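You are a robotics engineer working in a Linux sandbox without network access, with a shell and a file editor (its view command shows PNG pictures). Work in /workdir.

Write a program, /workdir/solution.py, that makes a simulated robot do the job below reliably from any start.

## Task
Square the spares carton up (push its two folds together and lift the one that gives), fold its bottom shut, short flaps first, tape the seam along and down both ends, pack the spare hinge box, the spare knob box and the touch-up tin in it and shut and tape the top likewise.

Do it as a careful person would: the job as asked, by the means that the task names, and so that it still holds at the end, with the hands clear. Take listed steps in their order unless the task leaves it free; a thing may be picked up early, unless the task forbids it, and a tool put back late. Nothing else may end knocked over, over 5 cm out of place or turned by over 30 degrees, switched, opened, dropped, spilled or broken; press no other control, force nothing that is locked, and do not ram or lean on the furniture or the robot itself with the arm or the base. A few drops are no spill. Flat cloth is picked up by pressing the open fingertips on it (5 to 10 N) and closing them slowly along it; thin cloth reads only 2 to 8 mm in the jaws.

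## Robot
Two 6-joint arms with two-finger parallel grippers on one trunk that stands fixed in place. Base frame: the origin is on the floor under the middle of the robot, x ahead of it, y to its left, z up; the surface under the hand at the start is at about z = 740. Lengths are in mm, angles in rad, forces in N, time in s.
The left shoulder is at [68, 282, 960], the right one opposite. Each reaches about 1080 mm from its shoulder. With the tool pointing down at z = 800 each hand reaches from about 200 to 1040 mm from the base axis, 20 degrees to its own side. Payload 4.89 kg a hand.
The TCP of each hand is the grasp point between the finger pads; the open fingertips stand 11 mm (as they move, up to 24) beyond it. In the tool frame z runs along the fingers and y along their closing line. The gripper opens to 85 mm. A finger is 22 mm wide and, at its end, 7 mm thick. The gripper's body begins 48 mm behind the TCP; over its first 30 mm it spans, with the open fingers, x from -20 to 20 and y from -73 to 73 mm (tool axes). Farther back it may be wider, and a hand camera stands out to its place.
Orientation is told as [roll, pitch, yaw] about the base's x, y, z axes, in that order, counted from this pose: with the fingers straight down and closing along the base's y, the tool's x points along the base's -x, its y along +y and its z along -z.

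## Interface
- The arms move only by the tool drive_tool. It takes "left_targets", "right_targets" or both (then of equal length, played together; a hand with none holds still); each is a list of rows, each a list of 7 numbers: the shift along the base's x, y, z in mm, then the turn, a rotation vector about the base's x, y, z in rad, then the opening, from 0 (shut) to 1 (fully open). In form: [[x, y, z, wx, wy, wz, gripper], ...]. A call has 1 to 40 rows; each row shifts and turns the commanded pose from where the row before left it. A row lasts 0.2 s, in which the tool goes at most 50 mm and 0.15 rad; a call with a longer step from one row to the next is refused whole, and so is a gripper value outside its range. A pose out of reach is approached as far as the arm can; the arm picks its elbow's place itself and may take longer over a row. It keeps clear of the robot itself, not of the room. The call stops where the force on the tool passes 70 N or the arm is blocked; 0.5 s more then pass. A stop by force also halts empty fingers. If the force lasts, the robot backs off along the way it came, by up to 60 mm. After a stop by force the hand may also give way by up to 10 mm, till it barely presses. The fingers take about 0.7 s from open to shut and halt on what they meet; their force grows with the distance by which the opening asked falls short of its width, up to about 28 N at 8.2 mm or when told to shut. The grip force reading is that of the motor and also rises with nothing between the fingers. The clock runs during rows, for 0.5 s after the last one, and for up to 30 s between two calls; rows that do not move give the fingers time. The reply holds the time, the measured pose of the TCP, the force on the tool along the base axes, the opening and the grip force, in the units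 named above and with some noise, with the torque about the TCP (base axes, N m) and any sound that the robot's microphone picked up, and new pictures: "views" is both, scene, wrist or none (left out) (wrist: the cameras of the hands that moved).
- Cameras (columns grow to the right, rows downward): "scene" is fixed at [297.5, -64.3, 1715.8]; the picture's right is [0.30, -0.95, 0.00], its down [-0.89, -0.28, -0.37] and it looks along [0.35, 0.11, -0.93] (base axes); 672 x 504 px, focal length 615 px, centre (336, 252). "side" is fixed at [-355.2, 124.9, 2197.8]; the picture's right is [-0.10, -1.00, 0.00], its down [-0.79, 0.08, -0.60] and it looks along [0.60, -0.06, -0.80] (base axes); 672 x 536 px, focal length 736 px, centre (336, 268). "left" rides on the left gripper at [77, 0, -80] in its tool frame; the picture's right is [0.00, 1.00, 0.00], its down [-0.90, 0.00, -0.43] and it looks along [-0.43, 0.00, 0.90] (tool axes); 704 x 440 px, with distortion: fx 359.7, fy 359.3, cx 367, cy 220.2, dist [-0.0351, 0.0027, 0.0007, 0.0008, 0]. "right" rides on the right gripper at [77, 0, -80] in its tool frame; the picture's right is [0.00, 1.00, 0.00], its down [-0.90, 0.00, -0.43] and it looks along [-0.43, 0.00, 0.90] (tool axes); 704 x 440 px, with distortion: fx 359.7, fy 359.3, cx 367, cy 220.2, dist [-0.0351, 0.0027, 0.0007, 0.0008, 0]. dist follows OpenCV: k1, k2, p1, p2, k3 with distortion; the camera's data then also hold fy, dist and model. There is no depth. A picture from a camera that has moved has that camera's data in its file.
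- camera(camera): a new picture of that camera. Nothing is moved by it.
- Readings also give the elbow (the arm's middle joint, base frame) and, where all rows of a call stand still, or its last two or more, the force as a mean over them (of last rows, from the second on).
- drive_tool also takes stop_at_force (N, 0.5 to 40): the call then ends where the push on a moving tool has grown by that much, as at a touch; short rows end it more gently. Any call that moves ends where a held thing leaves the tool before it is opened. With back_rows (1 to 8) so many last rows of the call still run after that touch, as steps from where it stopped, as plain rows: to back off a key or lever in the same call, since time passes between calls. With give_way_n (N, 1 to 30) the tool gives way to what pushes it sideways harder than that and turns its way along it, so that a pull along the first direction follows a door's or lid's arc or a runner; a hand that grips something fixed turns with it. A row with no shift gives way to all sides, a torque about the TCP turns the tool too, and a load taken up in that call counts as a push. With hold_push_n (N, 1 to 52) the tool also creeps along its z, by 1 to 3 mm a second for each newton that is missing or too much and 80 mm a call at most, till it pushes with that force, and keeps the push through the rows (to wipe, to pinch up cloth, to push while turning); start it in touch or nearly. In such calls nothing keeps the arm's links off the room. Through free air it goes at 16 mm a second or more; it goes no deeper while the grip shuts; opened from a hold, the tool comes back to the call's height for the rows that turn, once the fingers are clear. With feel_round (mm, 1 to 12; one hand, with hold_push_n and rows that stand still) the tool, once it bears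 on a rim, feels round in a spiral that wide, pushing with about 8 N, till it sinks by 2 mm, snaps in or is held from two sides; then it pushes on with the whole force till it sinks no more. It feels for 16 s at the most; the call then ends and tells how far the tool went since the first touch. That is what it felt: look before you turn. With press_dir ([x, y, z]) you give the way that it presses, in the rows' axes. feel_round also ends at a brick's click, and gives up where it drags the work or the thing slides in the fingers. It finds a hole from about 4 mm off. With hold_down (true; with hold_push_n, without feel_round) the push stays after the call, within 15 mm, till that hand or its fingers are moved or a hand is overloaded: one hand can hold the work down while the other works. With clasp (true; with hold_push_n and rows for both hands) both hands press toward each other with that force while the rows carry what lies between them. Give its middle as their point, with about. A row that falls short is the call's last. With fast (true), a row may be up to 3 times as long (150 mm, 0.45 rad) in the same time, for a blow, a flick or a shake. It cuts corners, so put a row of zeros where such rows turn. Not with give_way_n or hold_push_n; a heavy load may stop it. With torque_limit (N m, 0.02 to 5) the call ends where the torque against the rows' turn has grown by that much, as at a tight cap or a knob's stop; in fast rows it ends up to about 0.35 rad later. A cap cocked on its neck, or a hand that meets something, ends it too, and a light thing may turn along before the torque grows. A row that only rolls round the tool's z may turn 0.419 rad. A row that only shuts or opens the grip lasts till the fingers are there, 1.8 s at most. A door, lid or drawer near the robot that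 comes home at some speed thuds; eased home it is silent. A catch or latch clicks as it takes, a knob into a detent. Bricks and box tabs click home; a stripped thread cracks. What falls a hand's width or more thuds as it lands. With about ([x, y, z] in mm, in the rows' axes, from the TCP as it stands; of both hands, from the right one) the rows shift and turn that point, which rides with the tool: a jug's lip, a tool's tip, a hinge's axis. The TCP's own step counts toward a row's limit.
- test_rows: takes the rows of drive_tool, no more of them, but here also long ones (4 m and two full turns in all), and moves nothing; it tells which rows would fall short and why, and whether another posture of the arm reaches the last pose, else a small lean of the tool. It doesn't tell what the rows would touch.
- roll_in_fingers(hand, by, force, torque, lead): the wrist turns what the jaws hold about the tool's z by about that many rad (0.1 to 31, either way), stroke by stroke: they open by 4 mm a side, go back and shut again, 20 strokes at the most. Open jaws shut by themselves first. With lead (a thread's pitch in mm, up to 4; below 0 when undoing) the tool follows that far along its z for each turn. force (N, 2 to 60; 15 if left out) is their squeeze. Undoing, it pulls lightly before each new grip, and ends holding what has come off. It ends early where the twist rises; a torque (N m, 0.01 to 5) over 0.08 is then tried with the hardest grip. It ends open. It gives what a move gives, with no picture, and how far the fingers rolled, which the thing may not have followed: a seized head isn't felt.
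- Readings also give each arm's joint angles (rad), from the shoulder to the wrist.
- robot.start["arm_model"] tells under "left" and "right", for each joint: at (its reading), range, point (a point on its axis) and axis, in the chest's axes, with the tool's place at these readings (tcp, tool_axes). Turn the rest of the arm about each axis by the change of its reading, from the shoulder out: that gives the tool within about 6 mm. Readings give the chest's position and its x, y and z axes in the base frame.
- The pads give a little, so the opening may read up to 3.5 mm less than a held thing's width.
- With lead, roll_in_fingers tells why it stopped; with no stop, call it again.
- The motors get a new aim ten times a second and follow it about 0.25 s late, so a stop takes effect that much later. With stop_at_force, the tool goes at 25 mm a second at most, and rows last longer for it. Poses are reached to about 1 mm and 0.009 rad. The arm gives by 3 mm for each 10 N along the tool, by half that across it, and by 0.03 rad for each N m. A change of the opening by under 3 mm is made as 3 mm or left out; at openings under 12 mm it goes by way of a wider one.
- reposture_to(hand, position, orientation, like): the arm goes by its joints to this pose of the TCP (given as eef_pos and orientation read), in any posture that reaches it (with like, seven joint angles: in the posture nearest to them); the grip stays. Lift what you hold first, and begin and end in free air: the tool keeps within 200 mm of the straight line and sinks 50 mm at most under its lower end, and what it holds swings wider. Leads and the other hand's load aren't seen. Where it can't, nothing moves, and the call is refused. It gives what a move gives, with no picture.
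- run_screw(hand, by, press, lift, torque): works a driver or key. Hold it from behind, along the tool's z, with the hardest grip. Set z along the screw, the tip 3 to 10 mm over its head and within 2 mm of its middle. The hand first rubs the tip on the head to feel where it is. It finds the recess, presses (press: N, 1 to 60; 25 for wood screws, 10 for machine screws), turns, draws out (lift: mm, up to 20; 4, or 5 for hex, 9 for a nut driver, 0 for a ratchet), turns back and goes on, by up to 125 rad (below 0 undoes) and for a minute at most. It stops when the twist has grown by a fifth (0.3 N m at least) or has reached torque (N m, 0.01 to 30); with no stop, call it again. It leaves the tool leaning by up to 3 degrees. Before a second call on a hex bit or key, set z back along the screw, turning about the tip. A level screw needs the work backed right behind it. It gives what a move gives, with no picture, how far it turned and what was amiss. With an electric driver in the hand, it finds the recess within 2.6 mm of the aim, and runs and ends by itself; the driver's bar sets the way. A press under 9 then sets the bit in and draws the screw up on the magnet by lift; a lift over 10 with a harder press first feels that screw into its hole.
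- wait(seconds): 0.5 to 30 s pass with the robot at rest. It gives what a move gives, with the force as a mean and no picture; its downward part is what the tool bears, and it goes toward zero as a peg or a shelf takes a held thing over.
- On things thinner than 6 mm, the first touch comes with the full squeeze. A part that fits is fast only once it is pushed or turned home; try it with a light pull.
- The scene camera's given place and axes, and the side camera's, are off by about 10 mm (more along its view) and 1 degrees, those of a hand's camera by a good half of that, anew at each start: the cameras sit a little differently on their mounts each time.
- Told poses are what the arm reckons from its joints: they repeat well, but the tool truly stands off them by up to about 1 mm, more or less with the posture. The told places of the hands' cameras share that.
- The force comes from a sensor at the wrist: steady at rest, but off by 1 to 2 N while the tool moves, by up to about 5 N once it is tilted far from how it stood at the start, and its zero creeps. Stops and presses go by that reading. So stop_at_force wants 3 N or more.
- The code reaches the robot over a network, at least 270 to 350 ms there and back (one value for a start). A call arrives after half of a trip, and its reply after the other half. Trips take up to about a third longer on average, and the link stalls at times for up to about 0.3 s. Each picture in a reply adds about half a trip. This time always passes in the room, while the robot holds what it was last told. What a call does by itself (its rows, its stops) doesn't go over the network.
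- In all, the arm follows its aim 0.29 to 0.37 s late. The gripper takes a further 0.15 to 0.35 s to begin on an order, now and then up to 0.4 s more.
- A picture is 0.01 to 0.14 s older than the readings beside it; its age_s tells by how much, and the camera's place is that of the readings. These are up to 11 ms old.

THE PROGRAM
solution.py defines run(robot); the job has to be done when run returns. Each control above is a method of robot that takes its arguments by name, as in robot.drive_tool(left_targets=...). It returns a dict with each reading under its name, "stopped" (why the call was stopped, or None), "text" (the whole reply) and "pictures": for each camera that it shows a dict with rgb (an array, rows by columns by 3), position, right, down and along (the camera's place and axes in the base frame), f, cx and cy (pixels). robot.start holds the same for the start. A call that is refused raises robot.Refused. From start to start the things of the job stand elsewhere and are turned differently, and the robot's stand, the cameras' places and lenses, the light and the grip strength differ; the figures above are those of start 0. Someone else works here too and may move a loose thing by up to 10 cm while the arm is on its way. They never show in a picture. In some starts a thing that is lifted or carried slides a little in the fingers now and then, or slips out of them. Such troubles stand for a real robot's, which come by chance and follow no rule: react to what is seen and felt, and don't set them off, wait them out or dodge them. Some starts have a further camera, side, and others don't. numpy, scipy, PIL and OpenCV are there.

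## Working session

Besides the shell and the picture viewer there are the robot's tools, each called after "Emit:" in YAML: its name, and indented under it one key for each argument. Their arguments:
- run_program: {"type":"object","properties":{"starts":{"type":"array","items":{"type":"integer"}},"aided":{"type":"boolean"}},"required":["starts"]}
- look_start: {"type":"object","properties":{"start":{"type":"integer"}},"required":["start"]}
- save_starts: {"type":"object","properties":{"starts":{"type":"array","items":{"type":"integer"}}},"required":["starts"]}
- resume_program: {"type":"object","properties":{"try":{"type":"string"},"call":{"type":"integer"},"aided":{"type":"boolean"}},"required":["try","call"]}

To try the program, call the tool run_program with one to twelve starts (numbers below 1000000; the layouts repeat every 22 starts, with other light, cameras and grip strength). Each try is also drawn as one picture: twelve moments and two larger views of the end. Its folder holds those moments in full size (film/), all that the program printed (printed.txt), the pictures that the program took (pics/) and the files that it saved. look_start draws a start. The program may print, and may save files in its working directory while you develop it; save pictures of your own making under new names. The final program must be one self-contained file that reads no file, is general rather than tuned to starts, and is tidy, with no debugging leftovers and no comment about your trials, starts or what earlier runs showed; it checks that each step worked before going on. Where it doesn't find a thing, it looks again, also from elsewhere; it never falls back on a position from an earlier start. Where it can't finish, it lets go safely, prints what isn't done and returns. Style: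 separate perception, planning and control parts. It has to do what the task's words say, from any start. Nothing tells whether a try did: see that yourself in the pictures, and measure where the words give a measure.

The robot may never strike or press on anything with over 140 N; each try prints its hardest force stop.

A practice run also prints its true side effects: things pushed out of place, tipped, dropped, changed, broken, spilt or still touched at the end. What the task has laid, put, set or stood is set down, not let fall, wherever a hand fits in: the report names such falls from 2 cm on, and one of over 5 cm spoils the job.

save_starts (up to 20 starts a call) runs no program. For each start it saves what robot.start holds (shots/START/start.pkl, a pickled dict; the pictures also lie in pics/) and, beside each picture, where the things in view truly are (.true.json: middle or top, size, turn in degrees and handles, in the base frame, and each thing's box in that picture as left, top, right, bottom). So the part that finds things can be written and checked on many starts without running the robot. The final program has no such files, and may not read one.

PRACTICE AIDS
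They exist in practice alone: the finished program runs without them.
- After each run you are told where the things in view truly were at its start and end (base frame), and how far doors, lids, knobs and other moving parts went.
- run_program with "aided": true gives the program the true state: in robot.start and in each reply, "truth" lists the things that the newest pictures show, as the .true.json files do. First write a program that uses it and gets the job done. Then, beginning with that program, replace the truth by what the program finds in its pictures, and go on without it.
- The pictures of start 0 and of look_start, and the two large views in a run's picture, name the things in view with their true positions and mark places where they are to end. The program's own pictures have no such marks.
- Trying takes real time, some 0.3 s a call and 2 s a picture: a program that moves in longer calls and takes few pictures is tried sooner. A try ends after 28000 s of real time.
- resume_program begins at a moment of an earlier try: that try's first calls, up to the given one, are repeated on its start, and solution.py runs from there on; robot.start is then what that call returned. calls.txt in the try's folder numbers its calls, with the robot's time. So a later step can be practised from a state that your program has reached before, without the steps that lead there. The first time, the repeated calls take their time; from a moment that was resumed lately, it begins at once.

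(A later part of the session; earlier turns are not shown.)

Emit:
run_program:
  starts: [3,44,65,63,100,101]
  aided: true

```text
start 3: the program ran to its end; ended at 1123 s after 386 calls; force stops 0; side effects: none; picture: runs/044_start3/film.png
truly, at the start (base frame, mm): spares carton middle [670.0, -300.0, 742.0], turned -45.0 degrees; spare hinge box middle [544.0, 25.0, 760.0], turned 167.0 degrees; spares carton inside top [639.0, -332.0, 828.0], turned -45.0 degrees; spare knob box middle [535.0, -149.0, 760.0], turned 44.0 degrees; touch-up tin middle [621.0, 141.0, 761.0], turned -90.0 degrees; spares carton left bottom flap middle [582.0, -339.0, 749.0], turned to 0.0 degrees (shut 90.0, open 0.0); spares carton front bottom flap middle [604.0, -367.0, 742.0], turned to 0.0 degrees (shut 90.0, open 0.0); spares carton left wall middle [645.0, -275.0, 749.0], turned to 2.0 degrees (shut 90.0, open 0.0); spares carton back bottom flap middle [724.0, -487.0, 752.0], turned to 0.0 degrees (shut 90.0, open 0.0); spares carton left top flap middle [709.0, -212.0, 749.0], turned to 0.0 degrees (shut 90.0, open 0.0); spares carton front top flap middle [737.0, -234.0, 742.0], turned to 0.0 degrees (shut 90.0, open 0.0); spares carton back wall middle [790.0, -421.0, 752.0], turned to 178.0 degrees (shut 90.0, open 0.0); carton leaflet middle [882.0, -36.0, 873.0], turned -41.0 degrees; spares carton back top flap middle [857.0, -354.0, 752.0], turned to 0.0 degrees (shut 90.0, open 0.0)
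truly, at the end (base frame, mm): spares carton middle [649.0, -113.0, 792.0], turned -50.0 degrees; spare hinge box middle [755.0, 269.0, 760.0], turned 135.0 degrees; spares carton inside top [583.0, -169.0, 748.0], turned -50.0 degrees; spare knob box middle [710.0, 225.0, 760.0], turned -45.0 degrees; touch-up tin middle [836.0, 353.0, 761.0], turned -135.0 degrees; spares carton back top flap middle [518.0, -226.0, 886.0], turned to 0.9 degrees (shut 90.0, open 0.0); carton leaflet middle [882.0, -36.0, 873.0], turned -41.0 degrees; spares carton right top flap middle [662.0, -263.0, 882.0], turned to 0.0 degrees (shut 90.0, open 0.0)
truly, parts that move: spares carton left bottom flap turns from 90 (shut) to 0 (open) degrees: 0 at the start, 0 to 162 on the way, 89.9 at the end; spares carton front bottom flap turns from 90 (shut) to 0 (open) degrees: 0 at the start, 0 to 90.3 on the way, 90 at the end; spares carton left wall turns from 90 (shut) to 0 (open) degrees: 2 at the start, 2 to 128.1 on the way, 89 at the end; spares carton back bottom flap turns from 90 (shut) to 0 (open) degrees: 0 at the start, 0 to 90.3 on the way, 90.2 at the end; spares carton left top flap turns from 90 (shut) to 0 (open) degrees: 0 at the start, 0 to 0 on the way, -0 at the end; spares carton front top flap turns from 90 (shut) to 0 (open) degrees: 0 at the start, 0 to 1.3 on the way, 1.3 at the end; spares carton back wall turns from 90 (shut) to 0 (open) degrees: 178 at the start, 51.9 to 178 on the way, 91 at the end; spares carton back top flap turns from 90 (shut) to 0 (open) degrees: 0 at the start, -0.3 to 1.6 on the way, 0.9 at the end
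Trouble in the step 'clear the working space': a hand met something on its way in. #65
Trouble in the step 'pack the spare hinge box': a held thing left the fingers. #314
Trouble in the step 'pack the spare hinge box': a hand met something on its way in. #349
Trouble in the step 'pack the spare hinge box': a hand met something on its way in. #358
Trouble in the step 'pack the spare hinge box': a hand met something on its way in. #367
Trouble in the step 'pack the spare hinge box': a hand met something on its way in. #376
Trouble in the step 'pack the spare hinge box': a hand met something on its way in. #385
GAVE UP at 10 pack the spare hinge box
calls 386 real 1319

start 44: the program ran to its end; ended at 1561 s after 549 calls; force stops 0; side effects: none; picture: runs/044_start44/film.png
truly, at the start (base frame, mm): spares carton middle [661.0, -25.0, 742.0], turned -45.0 degrees; spare hinge box middle [373.0, 82.0, 760.0], turned -129.0 degrees; spares carton inside top [630.0, -56.0, 828.0], turned -45.0 degrees; spare knob box middle [511.0, 282.0, 760.0], turned -81.0 degrees; touch-up tin middle [511.0, 137.0, 761.0], turned 68.0 degrees; spares carton back bottom flap middle [715.0, -211.0, 752.0], turned to 0.0 degrees (shut 90.0, open 0.0); spares carton back wall middle [781.0, -145.0, 752.0], turned to 178.0 degrees (shut 90.0, open 0.0); spares carton front bottom flap middle [595.0, -91.0, 742.0], turned to 0.0 degrees (shut 90.0, open 0.0); spares carton left bottom flap middle [573.0, -64.0, 749.0], turned to 0.0 degrees (shut 90.0, open 0.0); spares carton back top flap middle [848.0, -79.0, 752.0], turned to 0.0 degrees (shut 90.0, open 0.0); spares carton left wall middle [636.0, 0.0, 749.0], turned to 2.0 degrees (shut 90.0,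 open 0.0); red tape gun middle [976.0, -327.0, 769.0], turned 55.0 degrees; spares carton front top flap middle [727.0, 42.0, 742.0], turned to 0.0 degrees (shut 90.0, open 0.0); spares carton left top flap middle [700.0, 64.0, 749.0], turned to 0.0 degrees (shut 90.0, open 0.0); carton leaflet middle [925.0, 119.0, 873.0], turned -45.0 degrees
truly, at the end (base frame, mm): spares carton middle [656.0, 19.0, 792.0], turned -38.0 degrees; spare hinge box middle [584.0, -75.0, 763.0], turned 52.0 degrees; spares carton inside top [603.0, -50.0, 748.0], turned -38.0 degrees; spare knob box middle [582.0, -74.0, 803.0], turned -128.0 degrees; touch-up tin middle [636.0, -9.0, 764.0], turned 172.0 degrees
truly, parts that move: spares carton back bottom flap turns from 90 (shut) to 0 (open) degrees: 0 at the start, 0 to 90.3 on the way, 90 at the end; spares carton back wall turns from 90 (shut) to 0 (open) degrees: 178 at the start, 51.5 to 178 on the way, 90.8 at the end; spares carton front bottom flap turns from 90 (shut) to 0 (open) degrees: 0 at the start, 0 to 90.3 on the way, 90 at the end; spares carton left bottom flap turns from 90 (shut) to 0 (open) degrees: 0 at the start, 0 to 162.2 on the way, 89.7 at the end; spares carton back top flap turns from 90 (shut) to 0 (open) degrees: 0 at the start, 0 to 90.3 on the way, 90.2 at the end; spares carton left wall turns from 90 (shut) to 0 (open) degrees: 2 at the start, 2 to 128.5 on the way, 89.2 at the end; spares carton front top flap turns from 90 (shut) to 0 (open) degrees: 0 at the start, -0.1 to 90.3 on the way, 90.3 at the end; spares carton left top flap turns from 90 (shut) to 0 (open) degrees: 0 at the start, 0 to 163.3 on the way, 90 at the end
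Trouble in the step 'clear the working space': a held thing left the fingers. #44
Trouble in the step 'pack the spare knob box': a held thing left the fingers. #344
Trouble in the step 'pack the touch-up tin': a hand met something on its way in. #392
Trouble in the step 'pack the touch-up tin': a held thing left the fingers. #407
DONE
calls 549 real 1821

start 65: the program ran to its end; ended at 1776 s after 642 calls; force stops 0; side effects: none; picture: runs/044_start65/film.png
truly, at the start (base frame, mm): spares carton middle [781.0, -109.0, 742.0], turned -45.0 degrees; spare hinge box middle [542.0, -15.0, 760.0], turned 33.0 degrees; spares carton inside top [750.0, -141.0, 828.0], turned -45.0 degrees; spare knob box middle [586.0, 193.0, 760.0], turned 154.0 degrees; touch-up tin middle [669.0, 122.0, 761.0], turned -83.0 degrees; spares carton left bottom flap middle [693.0, -147.0, 749.0], turned to 0.0 degrees (shut 90.0, open 0.0); spares carton front bottom flap middle [715.0, -175.0, 742.0], turned to 0.0 degrees (shut 90.0, open 0.0); spares carton left wall middle [757.0, -84.0, 749.0], turned to 2.0 degrees (shut 90.0, open 0.0); spares carton back bottom flap middle [834.0, -296.0, 752.0], turned to 0.0 degrees (shut 90.0, open 0.0); carton leaflet middle [987.0, 94.0, 873.0], turned -41.0 degrees
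truly, at the end (base frame, mm): spares carton middle [549.0, -110.0, 876.0], turned -35.0 degrees; spare hinge box middle [744.0, 333.0, 760.0], turned -45.0 degrees; spares carton inside top [598.0, -38.0, 921.0], turned -35.0 degrees; spare knob box middle [807.0, 397.0, 760.0], turned 135.0 degrees; touch-up tin middle [871.0, 460.0, 761.0], turned -158.0 degrees; spares carton left bottom flap middle [534.0, 6.0, 923.0], turned to 90.0 degrees (shut 90.0, open 0.0); spares carton front bottom flap middle [573.0, -74.0, 927.0], turned to 90.3 degrees (shut 90.0, open 0.0); spares carton back bottom flap middle [624.0, -3.0, 927.0], turned to 90.3 degrees (shut 90.0, open 0.0); spares carton left wall middle [498.0, 31.0, 876.0], turned to 89.5 degrees (shut 90.0, open 0.0); spares carton right bottom flap middle [664.0, -83.0, 923.0], turned to 90.1 degrees (shut 90.0, open 0.0); red tape gun middle [975.0, -326.0, 789.0], turned 85.0 degrees; spares carton back wall middle [649.0, 33.0, 876.0], turned to 90.5 degrees (shut 90.0, open 0.0); spares carton right wall middle [699.0, -107.0, 876.0], turned to 89.5 degrees (shut 90.0, open 0.0); spares carton left top flap middle [498.0, 31.0, 787.0], turned to -0.0 degrees (shut 90.0, open 0.0); spares carton front top flap middle [549.0, -109.0, 783.0], turned to 0.4 degrees (shut 90.0, open 0.0); spares carton back top flap middle [648.0, 32.0, 783.0], turned to 1.5 degrees (shut 90.0, open 0.0)
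truly, parts that move: spares carton left bottom flap turns from 90 (shut) to 0 (open) degrees: 0 at the start, 0 to 163.5 on the way, 90 at the end; spares carton front bottom flap turns from 90 (shut) to 0 (open) degrees: 0 at the start, 0 to 90.3 on the way, 90.3 at the end; spares carton left wall turns from 90 (shut) to 0 (open) degrees: 2 at the start, 2 to 128.2 on the way, 89.5 at the end; spares carton back bottom flap turns from 90 (shut) to 0 (open) degrees: 0 at the start, 0 to 90.3 on the way, 90.3 at the end; spares carton left top flap turns from 90 (shut) to 0 (open) degrees: 0 at the start, 0 to 0 on the way, -0 at the end; spares carton front top flap turns from 90 (shut) to 0 (open) degrees: 0 at the start, 0 to 0.9 on the way, 0.4 at the end; spares carton back wall turns from 90 (shut) to 0 (open) degrees: 178 at the start, 51.8 to 178 on the way, 90.5 at the end; spares carton right bottom flap turns from 90 (shut) to 0 (open) degrees: -0 at the start, -0 to 165.2 on the way, 90.1 at the end
Trouble in the step 'square the carton up': a hand met something on its way in. #79
Trouble in the step 'tape its bottom': a held thing left the fingers. #156
Trouble in the step 'tape its bottom': the tape is missing on the left end. #264
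Trouble in the step 'tape its bottom': a held thing left the fingers. #277
Trouble in the step 'tape its bottom': the tape is missing on the left end. #389
Trouble in the step 'tape its bottom': the tape is missing on the left end. #483
Trouble in the step 'tape its bottom': a held thing left the fingers. #496
Trouble in the step 'tape its bottom': the tape is missing on the left end. #602
Trouble in the step 'tape its bottom': the tape gun's roller does not meet the carton. #638
Trouble in letting go: a held thing left the fingers. #641
GAVE UP at 7 tape its bottom
calls 642 real 2256

start 63: the program ran to its end; ended at 1322 s after 479 calls; force stops 0; side effects: none; picture: runs/044_start63/film.png
truly, at the start (base frame, mm): spares carton middle [725.0, -196.0, 742.0], turned -31.0 degrees; spare hinge box middle [559.0, -52.0, 760.0], turned 135.0 degrees; spares carton inside top [703.0, -234.0, 828.0], turned -31.0 degrees; spare knob box middle [613.0, 51.0, 760.0], turned -45.0 degrees; touch-up tin middle [799.0, 3.0, 761.0], turned -61.0 degrees; spares carton left bottom flap middle [649.0, -255.0, 749.0], turned to 0.0 degrees (shut 90.0, open 0.0); spares carton front bottom flap middle [677.0, -277.0, 742.0], turned to 0.0 degrees (shut 90.0, open 0.0); spares carton left wall middle [695.0, -178.0, 749.0], turned to 2.0 degrees (shut 90.0, open 0.0); spares carton left top flap middle [741.0, -101.0, 749.0], turned to 0.0 degrees (shut 90.0, open 0.0); spares carton back bottom flap middle [823.0, -364.0, 752.0], turned to 0.0 degrees (shut 90.0, open 0.0); spares carton front top flap middle [773.0, -116.0, 742.0], turned to 0.0 degrees (shut 90.0, open 0.0); spares carton back wall middle [871.0, -283.0, 752.0], turned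 to 178.0 degrees (shut 90.0, open 0.0)
truly, at the end (base frame, mm): spares carton middle [633.0, 42.0, 792.0], turned -37.0 degrees; spare hinge box middle [560.0, -53.0, 763.0], turned 54.0 degrees; spares carton inside top [581.0, -27.0, 748.0], turned -37.0 degrees; spare knob box middle [561.0, -53.0, 803.0], turned -126.0 degrees; touch-up tin middle [610.0, 17.0, 764.0], turned -82.0 degrees
truly, parts that move: spares carton left bottom flap turns from 90 (shut) to 0 (open) degrees: 0 at the start, 0 to 161.4 on the way, 89.7 at the end; spares carton front bottom flap turns from 90 (shut) to 0 (open) degrees: 0 at the start, 0 to 90.3 on the way, 90 at the end; spares carton left wall turns from 90 (shut) to 0 (open) degrees: 2 at the start, 2 to 128.9 on the way, 88.9 at the end; spares carton left top flap turns from 90 (shut) to 0 (open) degrees: 0 at the start, 0 to 165 on the way, 90 at the end; spares carton back bottom flap turns from 90 (shut) to 0 (open) degrees: 0 at the start, 0 to 90.3 on the way, 90 at the end; spares carton front top flap turns from 90 (shut) to 0 (open) degrees: 0 at the start, 0 to 90.3 on the way, 90.3 at the end; spares carton back wall turns from 90 (shut) to 0 (open) degrees: 178 at the start, 51.1 to 178 on the way, 91.1 at the end; spares carton back top flap turns from 90 (shut) to 0 (open) degrees: 0 at the start, 0 to 90.3 on the way, 90.2 at the end
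DONE
calls 479 real 1672

start 100: the program ran to its end; ended at 1297 s after 465 calls; force stops 0; side effects: none; picture: runs/044_start100/film.png
truly, at the start (base frame, mm): spares carton middle [755.0, -87.0, 742.0], turned -56.0 degrees; spare hinge box middle [656.0, 209.0, 760.0], turned 153.0 degrees; spares carton inside top [718.0, -113.0, 828.0], turned -56.0 degrees; spare knob box middle [605.0, 52.0, 760.0], turned 60.0 degrees; touch-up tin middle [750.0, 133.0, 761.0], turned -92.0 degrees; spares carton front bottom flap middle [677.0, -140.0, 742.0], turned to 0.0 degrees (shut 90.0, open 0.0); spares carton left bottom flap middle [661.0, -109.0, 749.0], turned to 0.0 degrees (shut 90.0, open 0.0); spares carton back bottom flap middle [773.0, -281.0, 752.0], turned to 0.0 degrees (shut 90.0, open 0.0); spares carton left wall middle [735.0, -58.0, 749.0], turned to 2.0 degrees (shut 90.0, open 0.0); spares carton back wall middle [851.0, -228.0, 752.0], turned to 178.0 degrees (shut 90.0, open 0.0); spares carton left top flap middle [810.0, -8.0, 749.0], turned to 0.0 degrees (shut 90.0, open 0.0)
truly, at the end (base frame, mm): spares carton middle [671.0, 74.0, 792.0], turned -38.0 degrees; spare hinge box middle [600.0, -23.0, 763.0], turned 52.0 degrees; spares carton inside top [618.0, 6.0, 748.0], turned -38.0 degrees; spare knob box middle [600.0, -23.0, 803.0], turned 51.0 degrees; touch-up tin middle [653.0, 43.0, 764.0], turned -86.0 degrees
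truly, parts that move: spares carton front bottom flap turns from 90 (shut) to 0 (open) degrees: 0 at the start, 0 to 90.3 on the way, 90 at the end; spares carton left bottom flap turns from 90 (shut) to 0 (open) degrees: 0 at the start, 0 to 163.1 on the way, 89.7 at the end; spares carton back bottom flap turns from 90 (shut) to 0 (open) degrees: 0 at the start, 0 to 90.3 on the way, 90 at the end; spares carton left wall turns from 90 (shut) to 0 (open) degrees: 2 at the start, 2 to 126.7 on the way, 88 at the end; spares carton back wall turns from 90 (shut) to 0 (open) degrees: 178 at the start, 53.3 to 178 on the way, 92 at the end; spares carton left top flap turns from 90 (shut) to 0 (open) degrees: 0 at the start, 0 to 162.3 on the way, 90 at the end; spares carton front top flap turns from 90 (shut) to 0 (open) degrees: 0 at the start, 0 to 90.3 on the way, 90.3 at the end; spares carton back top flap turns from 90 (shut) to 0 (open) degrees: 0 at the start, 0 to 90.3 on the way, 90.2 at the end
DONE
calls 465 real 1618

start 101: the program ran to its end; ended at 1336 s after 467 calls; force stops 0; side effects: none; picture: runs/044_start101/film.png
truly, at the start (base frame, mm): spares carton middle [732.0, -95.0, 742.0], turned -45.0 degrees; spare hinge box middle [470.0, -30.0, 760.0], turned 130.0 degrees; spares carton inside top [700.0, -127.0, 828.0], turned -45.0 degrees; spare knob box middle [610.0, 214.0, 760.0], turned -135.0 degrees; touch-up tin middle [599.0, 45.0, 761.0], turned -177.0 degrees; spares carton back bottom flap middle [786.0, -282.0, 752.0], turned to 0.0 degrees (shut 90.0, open 0.0); spares carton front bottom flap middle [666.0, -162.0, 742.0], turned to 0.0 degrees (shut 90.0, open 0.0); spares carton left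 bottom flap middle [643.0, -134.0, 749.0], turned to 0.0 degrees (shut 90.0, open 0.0); spares carton back wall middle [852.0, -216.0, 752.0], turned to 178.0 degrees (shut 90.0, open 0.0); spares carton left wall middle [707.0, -71.0, 749.0], turned to 2.0 degrees (shut 90.0, open 0.0); spares carton left top flap middle [771.0, -7.0, 749.0], turned to 0.0 degrees (shut 90.0, open 0.0)
truly, at the end (base frame, mm): spares carton middle [656.0, 21.0, 792.0], turned -37.0 degrees; spare hinge box middle [585.0, -77.0, 763.0], turned 53.0 degrees; spares carton inside top [603.0, -48.0, 748.0], turned -37.0 degrees; spare knob box middle [583.0, -76.0, 803.0], turned 53.0 degrees; touch-up tin middle [634.0, -7.0, 764.0], turned -108.0 degrees
truly, parts that move: spares carton back bottom flap turns from 90 (shut) to 0 (open) degrees: 0 at the start, 0 to 90.3 on the way, 90 at the end; spares carton front bottom flap turns from 90 (shut) to 0 (open) degrees: 0 at the start, 0 to 90.3 on the way, 90 at the end; spares carton left bottom flap turns from 90 (shut) to 0 (open) degrees: 0 at the start, 0 to 164.6 on the way, 89.7 at the end; spares carton back wall turns from 90 (shut) to 0 (open) degrees: 178 at the start, 52.2 to 178 on the way, 90.5 at the end; spares carton left wall turns from 90 (shut) to 0 (open) degrees: 2 at the start, 2 to 127.8 on the way, 89.5 at the end; spares carton left top flap turns from 90 (shut) to 0 (open) degrees: 0 at the start, 0 to 162.4 on the way, 90 at the end; spares carton front top flap turns from 90 (shut) to 0 (open) degrees: 0 at the start, 0 to 90.3 on the way, 90.3 at the end; spares carton back top flap turns from 90 (shut) to 0 (open) degrees: 0 at the start, 0 to 90.3 on the way, 90.2 at the end
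DONE
calls 467 real 1668
```

```bash
cd /workdir; sed -n '/STEP 10/,$p' runs/044_start3/out.txt | cut -c1-220
```

```text
STEP 10 pack the spare hinge box #292 t818 real1103
  clasp 4 #298 |l F[-10.3  -2.2   3. ] w68.9 |r F[11.9 -0.8 -0.4] w68.4 
  over #300 |l F[-9.9 -5.5  1.2] w68.9 |r F[10.9  3.4 -0.5] w68.4 
  down True 53.3 #301 |l F[-3.8 -3.1  0.8] w68.4 |r F[ 4.6  0.9 -0.7] w68.0 
  carton UPRIGHT_OPEN #306 [-1.  -0.3] -0.0 s0.64 true [ 2.7 89.1 52. ] y-0.9 t90 bbf=90 fbf=90 lbf=90 lw=89 rbf=90
  close spare hinge box [772.3 288.6] 135 s0.73 err [1.6 0.8] 0.3 z20 t0
  grip #312 |l F[-0.1 -1.2  2.2] w53.2 |r F[0.2 0.7 0.5] w84.7 
    STOP #314 stopped in row 6 (left hand): the held thing left the tool; the commanded pose is now the measured one [706.3 233.3 861.9] [ 430.4 -520.2 1169.5] 49.3 84.7 t875
    HEARD #314 thud
!! Trouble in the step 'pack the spare hinge box': a held thing left the fingers.
  carton UPRIGHT_OPEN #317 [1.5 2.9] 0.2 s0.73 true [ 1.6 86.2 52. ] y-1.2 t90 bbf=90 fbf=90 lbf=90 lw=89 rbf=90
  inspect spare hinge box #325 table [ 91. 574.  20.] up [-0.0, 0.0, 1.0] yaw134 foot0 s0.42 err [-0.7  1.6  0. ] truetilt 0 yaw 135.0
  no rescue; flat True
  inspect touch-up tin #333 table [ 90. 689.  21.] up [-0.0, -0.0, 1.0] yaw13 foot0 s0.33 err [-1.1 -0.4  0. ] truetilt 0 yaw -135.0
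  no rescue; flat True
  inspect spare knob box #341 table [ 90.9 510.3  20. ] up [-0.0, -0.0, 1.0] yaw-46 foot0 s0.41 err [-0.9  0.6  0. ] truetilt 0 yaw -45.0
  no rescue; flat True
  carton UPRIGHT_OPEN #344 [3.7 0.1] -0.3 s0.61 true [-2.5 86.2 52. ] y-0.9 t90 bbf=90 fbf=90 lbf=90 lw=89 rbf=90
  close spare hinge box [754.  269.4] 135 s0.69 err [1.  0.4] -0.0 z20 t0
!! Trouble in the step 'pack the spare hinge box': a hand met something on its way in.
  carton UPRIGHT_OPEN #353 [-3.1 -1.4] -0.8 s0.74 true [-0.7 87.5 52. ] y-0.1 t90 bbf=90 fbf=90 lbf=90 lw=89 rbf=90
  close spare hinge box [753.9 269.4] 135 s0.70 err [1.1 0.5] 0.1 z20 t0
!! Trouble in the step 'pack the spare hinge box': a hand met something on its way in.
  carton UPRIGHT_OPEN #362 [-1.9 -1.8] 0.9 s0.63 true [ 2.7 89.3 52. ] y-1.0 t90 bbf=90 fbf=90 lbf=90 lw=89 rbf=90
  close spare hinge box [753.7 269.8] 135 s0.71 err [1.5 0.4] 0.2 z20 t0
!! Trouble in the step 'pack the spare hinge box': a hand met something on its way in.
  carton UPRIGHT_OPEN #371 [-0.   0.1] -0.1 s0.65 true [ 2.5 89.2 52. ] y-0.9 t90 bbf=90 fbf=90 lbf=90 lw=89 rbf=90
  close spare hinge box [753.9 269.7] 135 s0.70 err [1.3 0.3] 0.1 z20 t0
!! Trouble in the step 'pack the spare hinge box': a hand met something on its way in.
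  carton UPRIGHT_OPEN #380 [-0.4 -0. ] 0.1 s0.63 true [ 3.  89.2 52. ] y-1.0 t90 bbf=90 fbf=90 lbf=90 lw=89 rbf=90
  close spare hinge box [753.6 269.5] 135 s0.70 err [1.4 0.6] 0.1 z20 t0
!! Trouble in the step 'pack the spare hinge box': a hand met something on its way in.
```

```bash
cd /workdir; sed -n '/STEP 7/,$p' runs/044_start65/out.txt | grep -v "    roll" | cut -c1-200 | head -90
```

```text
STEP 7 tape its bottom #150 t456 real630
  close tape gun [1052.8 -398.1] 52 s0.82 err [ 1.9 -0.8] 0.6 z29 t0
  gun #155 |l F[-0.4  0.3  0.1] w85.2 |r F[-1.4 -0.1  3.2] w23.2 
    STOP #156 stopped in row 3 (right hand): the held thing left the tool; the commanded pose is now the measured one [ 429.4  519.2 1170.2] [1031.  -452.5  814.6] 85.2 0.0 t483
!! Trouble in the step 'tape its bottom': a held thing left the fingers.
  carton UPTURNED_FOLDED #159 [0.7 0.1] 0.0 s0.86 true [ -1.  -86.5 136. ] y0.3 t90 bbf=44 fbf=44 lbf=89 lw=90 rbf=90
  inspect tape gun #168 table [828.5 206.7  29. ] up [0.01, -0.02, 1.0] yaw51 foot0 s0.26 err [ 2.5 -0.8 -0. ] truetilt 0 yaw 51.0
  no rescue; flat True
  carton UPTURNED_FOLDED #171 [-0.8 -0.2] -0.0 s0.76 true [ -0.2 -86.3 136. ] y0.3 t90 bbf=44 fbf=44 lbf=89 lw=90 rbf=90
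  close tape gun [1052.7 -401.1] 51 s0.82 err [ 2.4 -1.5] 0.4 z29 t0
  gun #176 |l F[-0.8 -0.1  0.3] w85.2 |r F[-1.3 -1.2  0.1] w23.6 
  carton UPTURNED_FOLDED #179 [0.8 0.3] 0.1 s0.90 true [ -1.1 -86.6 136. ] y0.3 t90 bbf=44 fbf=44 lbf=89 lw=90 rbf=90
  seam held -2.7 #183 |l F[ 1.  -2.1 17.4] w69.6 |r F[-0.9 -0.6 -5.3] w23.6 
  top #212 |l F[-1.6 -0.8 17. ] w70.0 |r F[ 1.  -0.4  0.9] w23.2 
    STOP #213 stopped in row 3 (left hand): the held thing left the tool; the commanded pose is now the measured one [543.   -6.4 968.8] [ 745.3 -155.2 1092.1] 68.0 23.2 t637
  side held #219 |l F[-0.9 -1.3 15.8] w12.4 |r F[ 0.3 -0.5 -4.8] w23.2 
  cut -1 snap #251 |l F[ 1.6 -0.3 15.3] w12.4 |r F[-8.8 -2.6 -5.3] w23.2 
  put True 0.5 #258 |l F[ 0.6 -0.3  0.6] w12.4 |r F[-1.  -0.6 -2.6] w23.2 
  close tape gun [1054.1 -397.7] 51 s0.91 err [ 1.6 -1.4] 0.4 z29 t0
  carton UPTURNED_SHUT #264 [-3.   2.5] 0.7 s0.70 true [ -0.9 -86.6 136. ] y-0.5 t90 bbf=90 fbf=90 lbf=90 lw=90 rbf=90
    tape the right end [44 43 43 43 42 42 42 42]
    tape the top [48 48 49 47 40 41 42 44 44 44 43 43 43 43 43 44 46 46 45 44 43 43 43 41]
    tape the left end [12 12 12 12 11 11 10 10]
!! Trouble in the step 'tape its bottom': the tape is missing on the left end.
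    tape the right end [44 43 43 43 42 42 42 42]
    tape the top [48 48 49 47 40 41 42 44 44 44 43 43 43 43 43 44 46 46 45 44 43 43 43 41]
    tape the left end [12 12 12 12 11 11 10 10]
  close tape gun [1054.2 -397.9] 51 s0.82 err [ 1.5 -1.7] 0.3 z29 t0
  gun #269 |l F[-0.6  0.1  0.3] w85.2 |r F[0.  0.3 2.6] w23.2 
  carton UPTURNED_SHUT #272 [ 1.1 -0.3] -0.1 s0.79 true [ -1.8 -86.3 136. ] y-0.3 t90 bbf=90 fbf=90 lbf=90 lw=90 rbf=90
  seam held -3.1 #276 |l F[ 0.   0.3 17.2] w69.6 |r F[-0.9 -0.6 -5.4] w23.2 
    STOP #277 stopped in row 10 (right hand): the held thing left the tool; the commanded pose is now the measured one [542.2  -4.8 948. ] [ 848.  -328.7  815.1] 68.4 0.0 t813
!! Trouble in the step 'tape its bottom': a held thing left the fingers.
  carton UPTURNED_SHUT #281 [0.5 0.1] -0.0 s0.77 true [ -2.3 -86.3 136. ] y-0.3 t90 bbf=90 fbf=90 lbf=90 lw=90 rbf=90
  inspect tape gun #290 table [695.5 180.5  29. ] up [0.01, -0.0, 1.0] yaw53 foot0 s0.34 err [ 0.8 -0.6 -0. ] truetilt 0 yaw 53.0
  no rescue; flat True
  carton UPTURNED_SHUT #293 [-1.5  0. ] 0.2 s0.69 true [ -1.  -86.3 136. ] y-0.4 t90 bbf=90 fbf=90 lbf=90 lw=90 rbf=90
    tape the right end [45 43 43 42 43 43 42 43]
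    tape the top [48 48 49 48 41 40 43 44 46 46 45 44 43 44 43 42 44 45 44 43 44 42 43 41]
    tape the left end [15 13 12 13 12 11 10 11]
  close tape gun [ 940.8 -326.2] 53 s0.83 err [ 1.8 -0.9] 0.3 z29 t0
  gun #298 |l F[0.1 0.3 0.2] w85.2 |r F[-0.7 -0.  -0.1] w23.6 
  carton UPTURNED_SHUT #301 [ 1.6 -0.1] -0.2 s0.81 true [ -2.3 -86.3 136. ] y-0.3 t90 bbf=90 fbf=90 lbf=90 lw=90 rbf=90
  seam held -3.2 #305 |l F[-1.4 -0.5 19.1] w69.6 |r F[-0.8 -1.4 -5.2] w23.2 
  top #336 |l F[-1.2 -0.4 19.1] w69.6 |r F[ 0.5 -0.2 -0.7] w23.2 
    STOP #337 stopped in row 3 (left hand): the held thing left the tool; the commanded pose is now the measured one [543.1  -5.3 969.3] [ 749.1 -152.6 1091.8] 68.4 23.2 t976
  side held #343 |l F[-1.4 -1.6 16.3] w12.4 |r F[ 0.  -0.4 -4.8] w23.2 
  cut -1 snap #376 |l F[ 1.6 -1.  15.8] w12.4 |r F[-8.8 -1.5 -4.7] w23.2 
  put True 0.4 #383 |l F[ 0.4 -0.3  1.1] w12.4 |r F[-0.5 -1.  -3.2] w23.2 
  close tape gun [1053.8 -398.6] 51 s0.91 err [ 1.4 -1.1] 0.2 z29 t0
  carton UPTURNED_SHUT #389 [-2.1  2.1] 0.6 s0.70 true [ -0.9 -87.  136. ] y0.1 t90 bbf=90 fbf=90 lbf=90 lw=90 rbf=90
    tape the right end [44 43 42 42 42 42 42 42]
    tape the top [49 48 48 49 42 40 43 43 44 45 44 43 43 43 42 43 45 45 45 44 43 43 43 41]
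    tape the left end [13 12 13 12 12 11 10 10]
!! Trouble in the step 'tape its bottom': the tape is missing on the left end.
    tape the right end [44 43 42 42 42 42 42 42]
    tape the top [49 48 48 49 42 40 43 43 44 45 44 43 43 43 42 43 45 45 45 44 43 43 43 41]
    tape the left end [13 12 13 12 12 11 10 10]
  close tape gun [1053.6 -397.9] 51 s0.83 err [ 1.9 -0.5] 0.1 z29 t0
  gun #394 |l F[-0.1  0.1  0.4] w85.2 |r F[-0.4 -1.7  2. ] w23.2 
  carton UPTURNED_SHUT #397 [ 1.2 -0.1] -0.1 s0.79 true [ -1.9 -86.9 136. ] y0.2 t90 bbf=90 fbf=90 lbf=90 lw=90 rbf=90
  seam held -3.3 #401 |l F[-1.9 -1.2 18. ] w69.6 |r F[-1.  -0.8 -5.5] w23.2 
  top #432 |l F[-2.  -0.5 17.4] w69.6 |r F[ 0.8 -0.6 -0.5] w23.2 
    STOP #433 stopped in row 3 (left hand): the held thing left the tool; the commanded pose is now the measured one [543.5  -3.2 968.9] [ 748.7 -148.8 1092.7] 68.4 23.2 t1218
  side held #439 |l F[-1.5 -1.2 15.7] w12.8 |r F[ 0.1 -0.4 -4.7] w23.2 
  cut -1 snap #470 |l F[ 0.5 -0.  15.4] w12.4 |r F[-7.7 -2.4 -4.4] w23.2 
  put True 1.0 #477 |l F[ 0.5 -0.2  1.2] w12.4 |r F[-1.1 -0.7 -3.3] w23.2 
  close tape gun [1056.  -398.2] 51 s0.91 err [ 1.9 -1.1] 0.2 z29 t0
  carton UPTURNED_SHUT #483 [-2.6  2.3] 0.3 s0.70 true [ -0.7 -86.2 136. ] y-0.1 t90 bbf=90 btf=2 fbf=90 lbf=90 lw=90 rbf=90
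    tape the right end [44 43 43 42 43 42 41 42]
    tape the top [48 48 49 47 41 41 44 44 45 46 44 43 43 43 42 43 45 45 45 44 43 43 43 39]
    tape the left end [12 13 12 11 11 11  9 10]
!! Trouble in the step 'tape its bottom': the tape is missing on the left end.
    tape the right end [44 43 43 42 43 42 41 42]
    tape the top [48 48 49 47 41 41 44 44 45 46 44 43 43 43 42 43 45 45 45 44 43 43 43 39]
    tape the left end [12 13 12 11 11 11  9 10]
  close tape gun [1055.9 -398.3] 51 s0.82 err [ 1.8 -1. ] 0.1 z29 t0
  gun #488 |l F[-0.1  0.2  0.5] w85.2 |r F[-2.1 -1.1  0.4] w23.2 
  carton UPTURNED_SHUT #491 [ 1.4 -0.3] -0.1 s0.80 true [ -2.  -85.9 136. ] y-0.0 t90 bbf=90 fbf=90 lbf=90 lw=90 rbf=90
  seam held -3.2 #495 |l F[-0.9 -0.4 20.1] w69.6 |r F[-0.9 -0.8 -5.1] w23.2 
    STOP #496 stopped in row 7 (right hand): the held thing left the tool; the commanded pose is now the measured one [543.6  -0.9 948.2] [ 910.2 -369.7  816.7] 68.4 0.0 t1392
!! Trouble in the step 'tape its bottom': a held thing left the fingers.
  carton UPTURNED_SHUT #500 [-0.2 -0. ] -0.0 s0.80 true [ -2.  -87.3 136. ] y0.0 t90 bbf=90 btf=2 fbf=90 lbf=90 lw=90 rbf=90
  inspect tape gun #509 table [769.2 188.3  29.1] up [0.01, 0.0, 1.0] yaw36 foot0 s0.33 err [ 1.5 -1.1  0.1] truetilt 0 yaw 35.0
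  no rescue; flat True
  carton UPTURNED_SHUT #512 [-1.2 -0.2] 0.1 s0.71 true [ -0.9 -87.1 136. ] y-0.1 t90 bbf=90 btf=2 fbf=90 lbf=90 lw=90 rbf=90
    tape the right end [44 43 43 42 42 41 41 42]
    tape the top [49 48 47 48 42 40 43 45 45 47 45 44 43 43 43 42 43 43 43 44 43 43 43 42]
    tape the left end [14 13 12 11 10 11 12 11]
  close tape gun [ 999.2 -372.6] 35 s0.82 err [ 2.8 -1.5] 0.4 z29 t0
```

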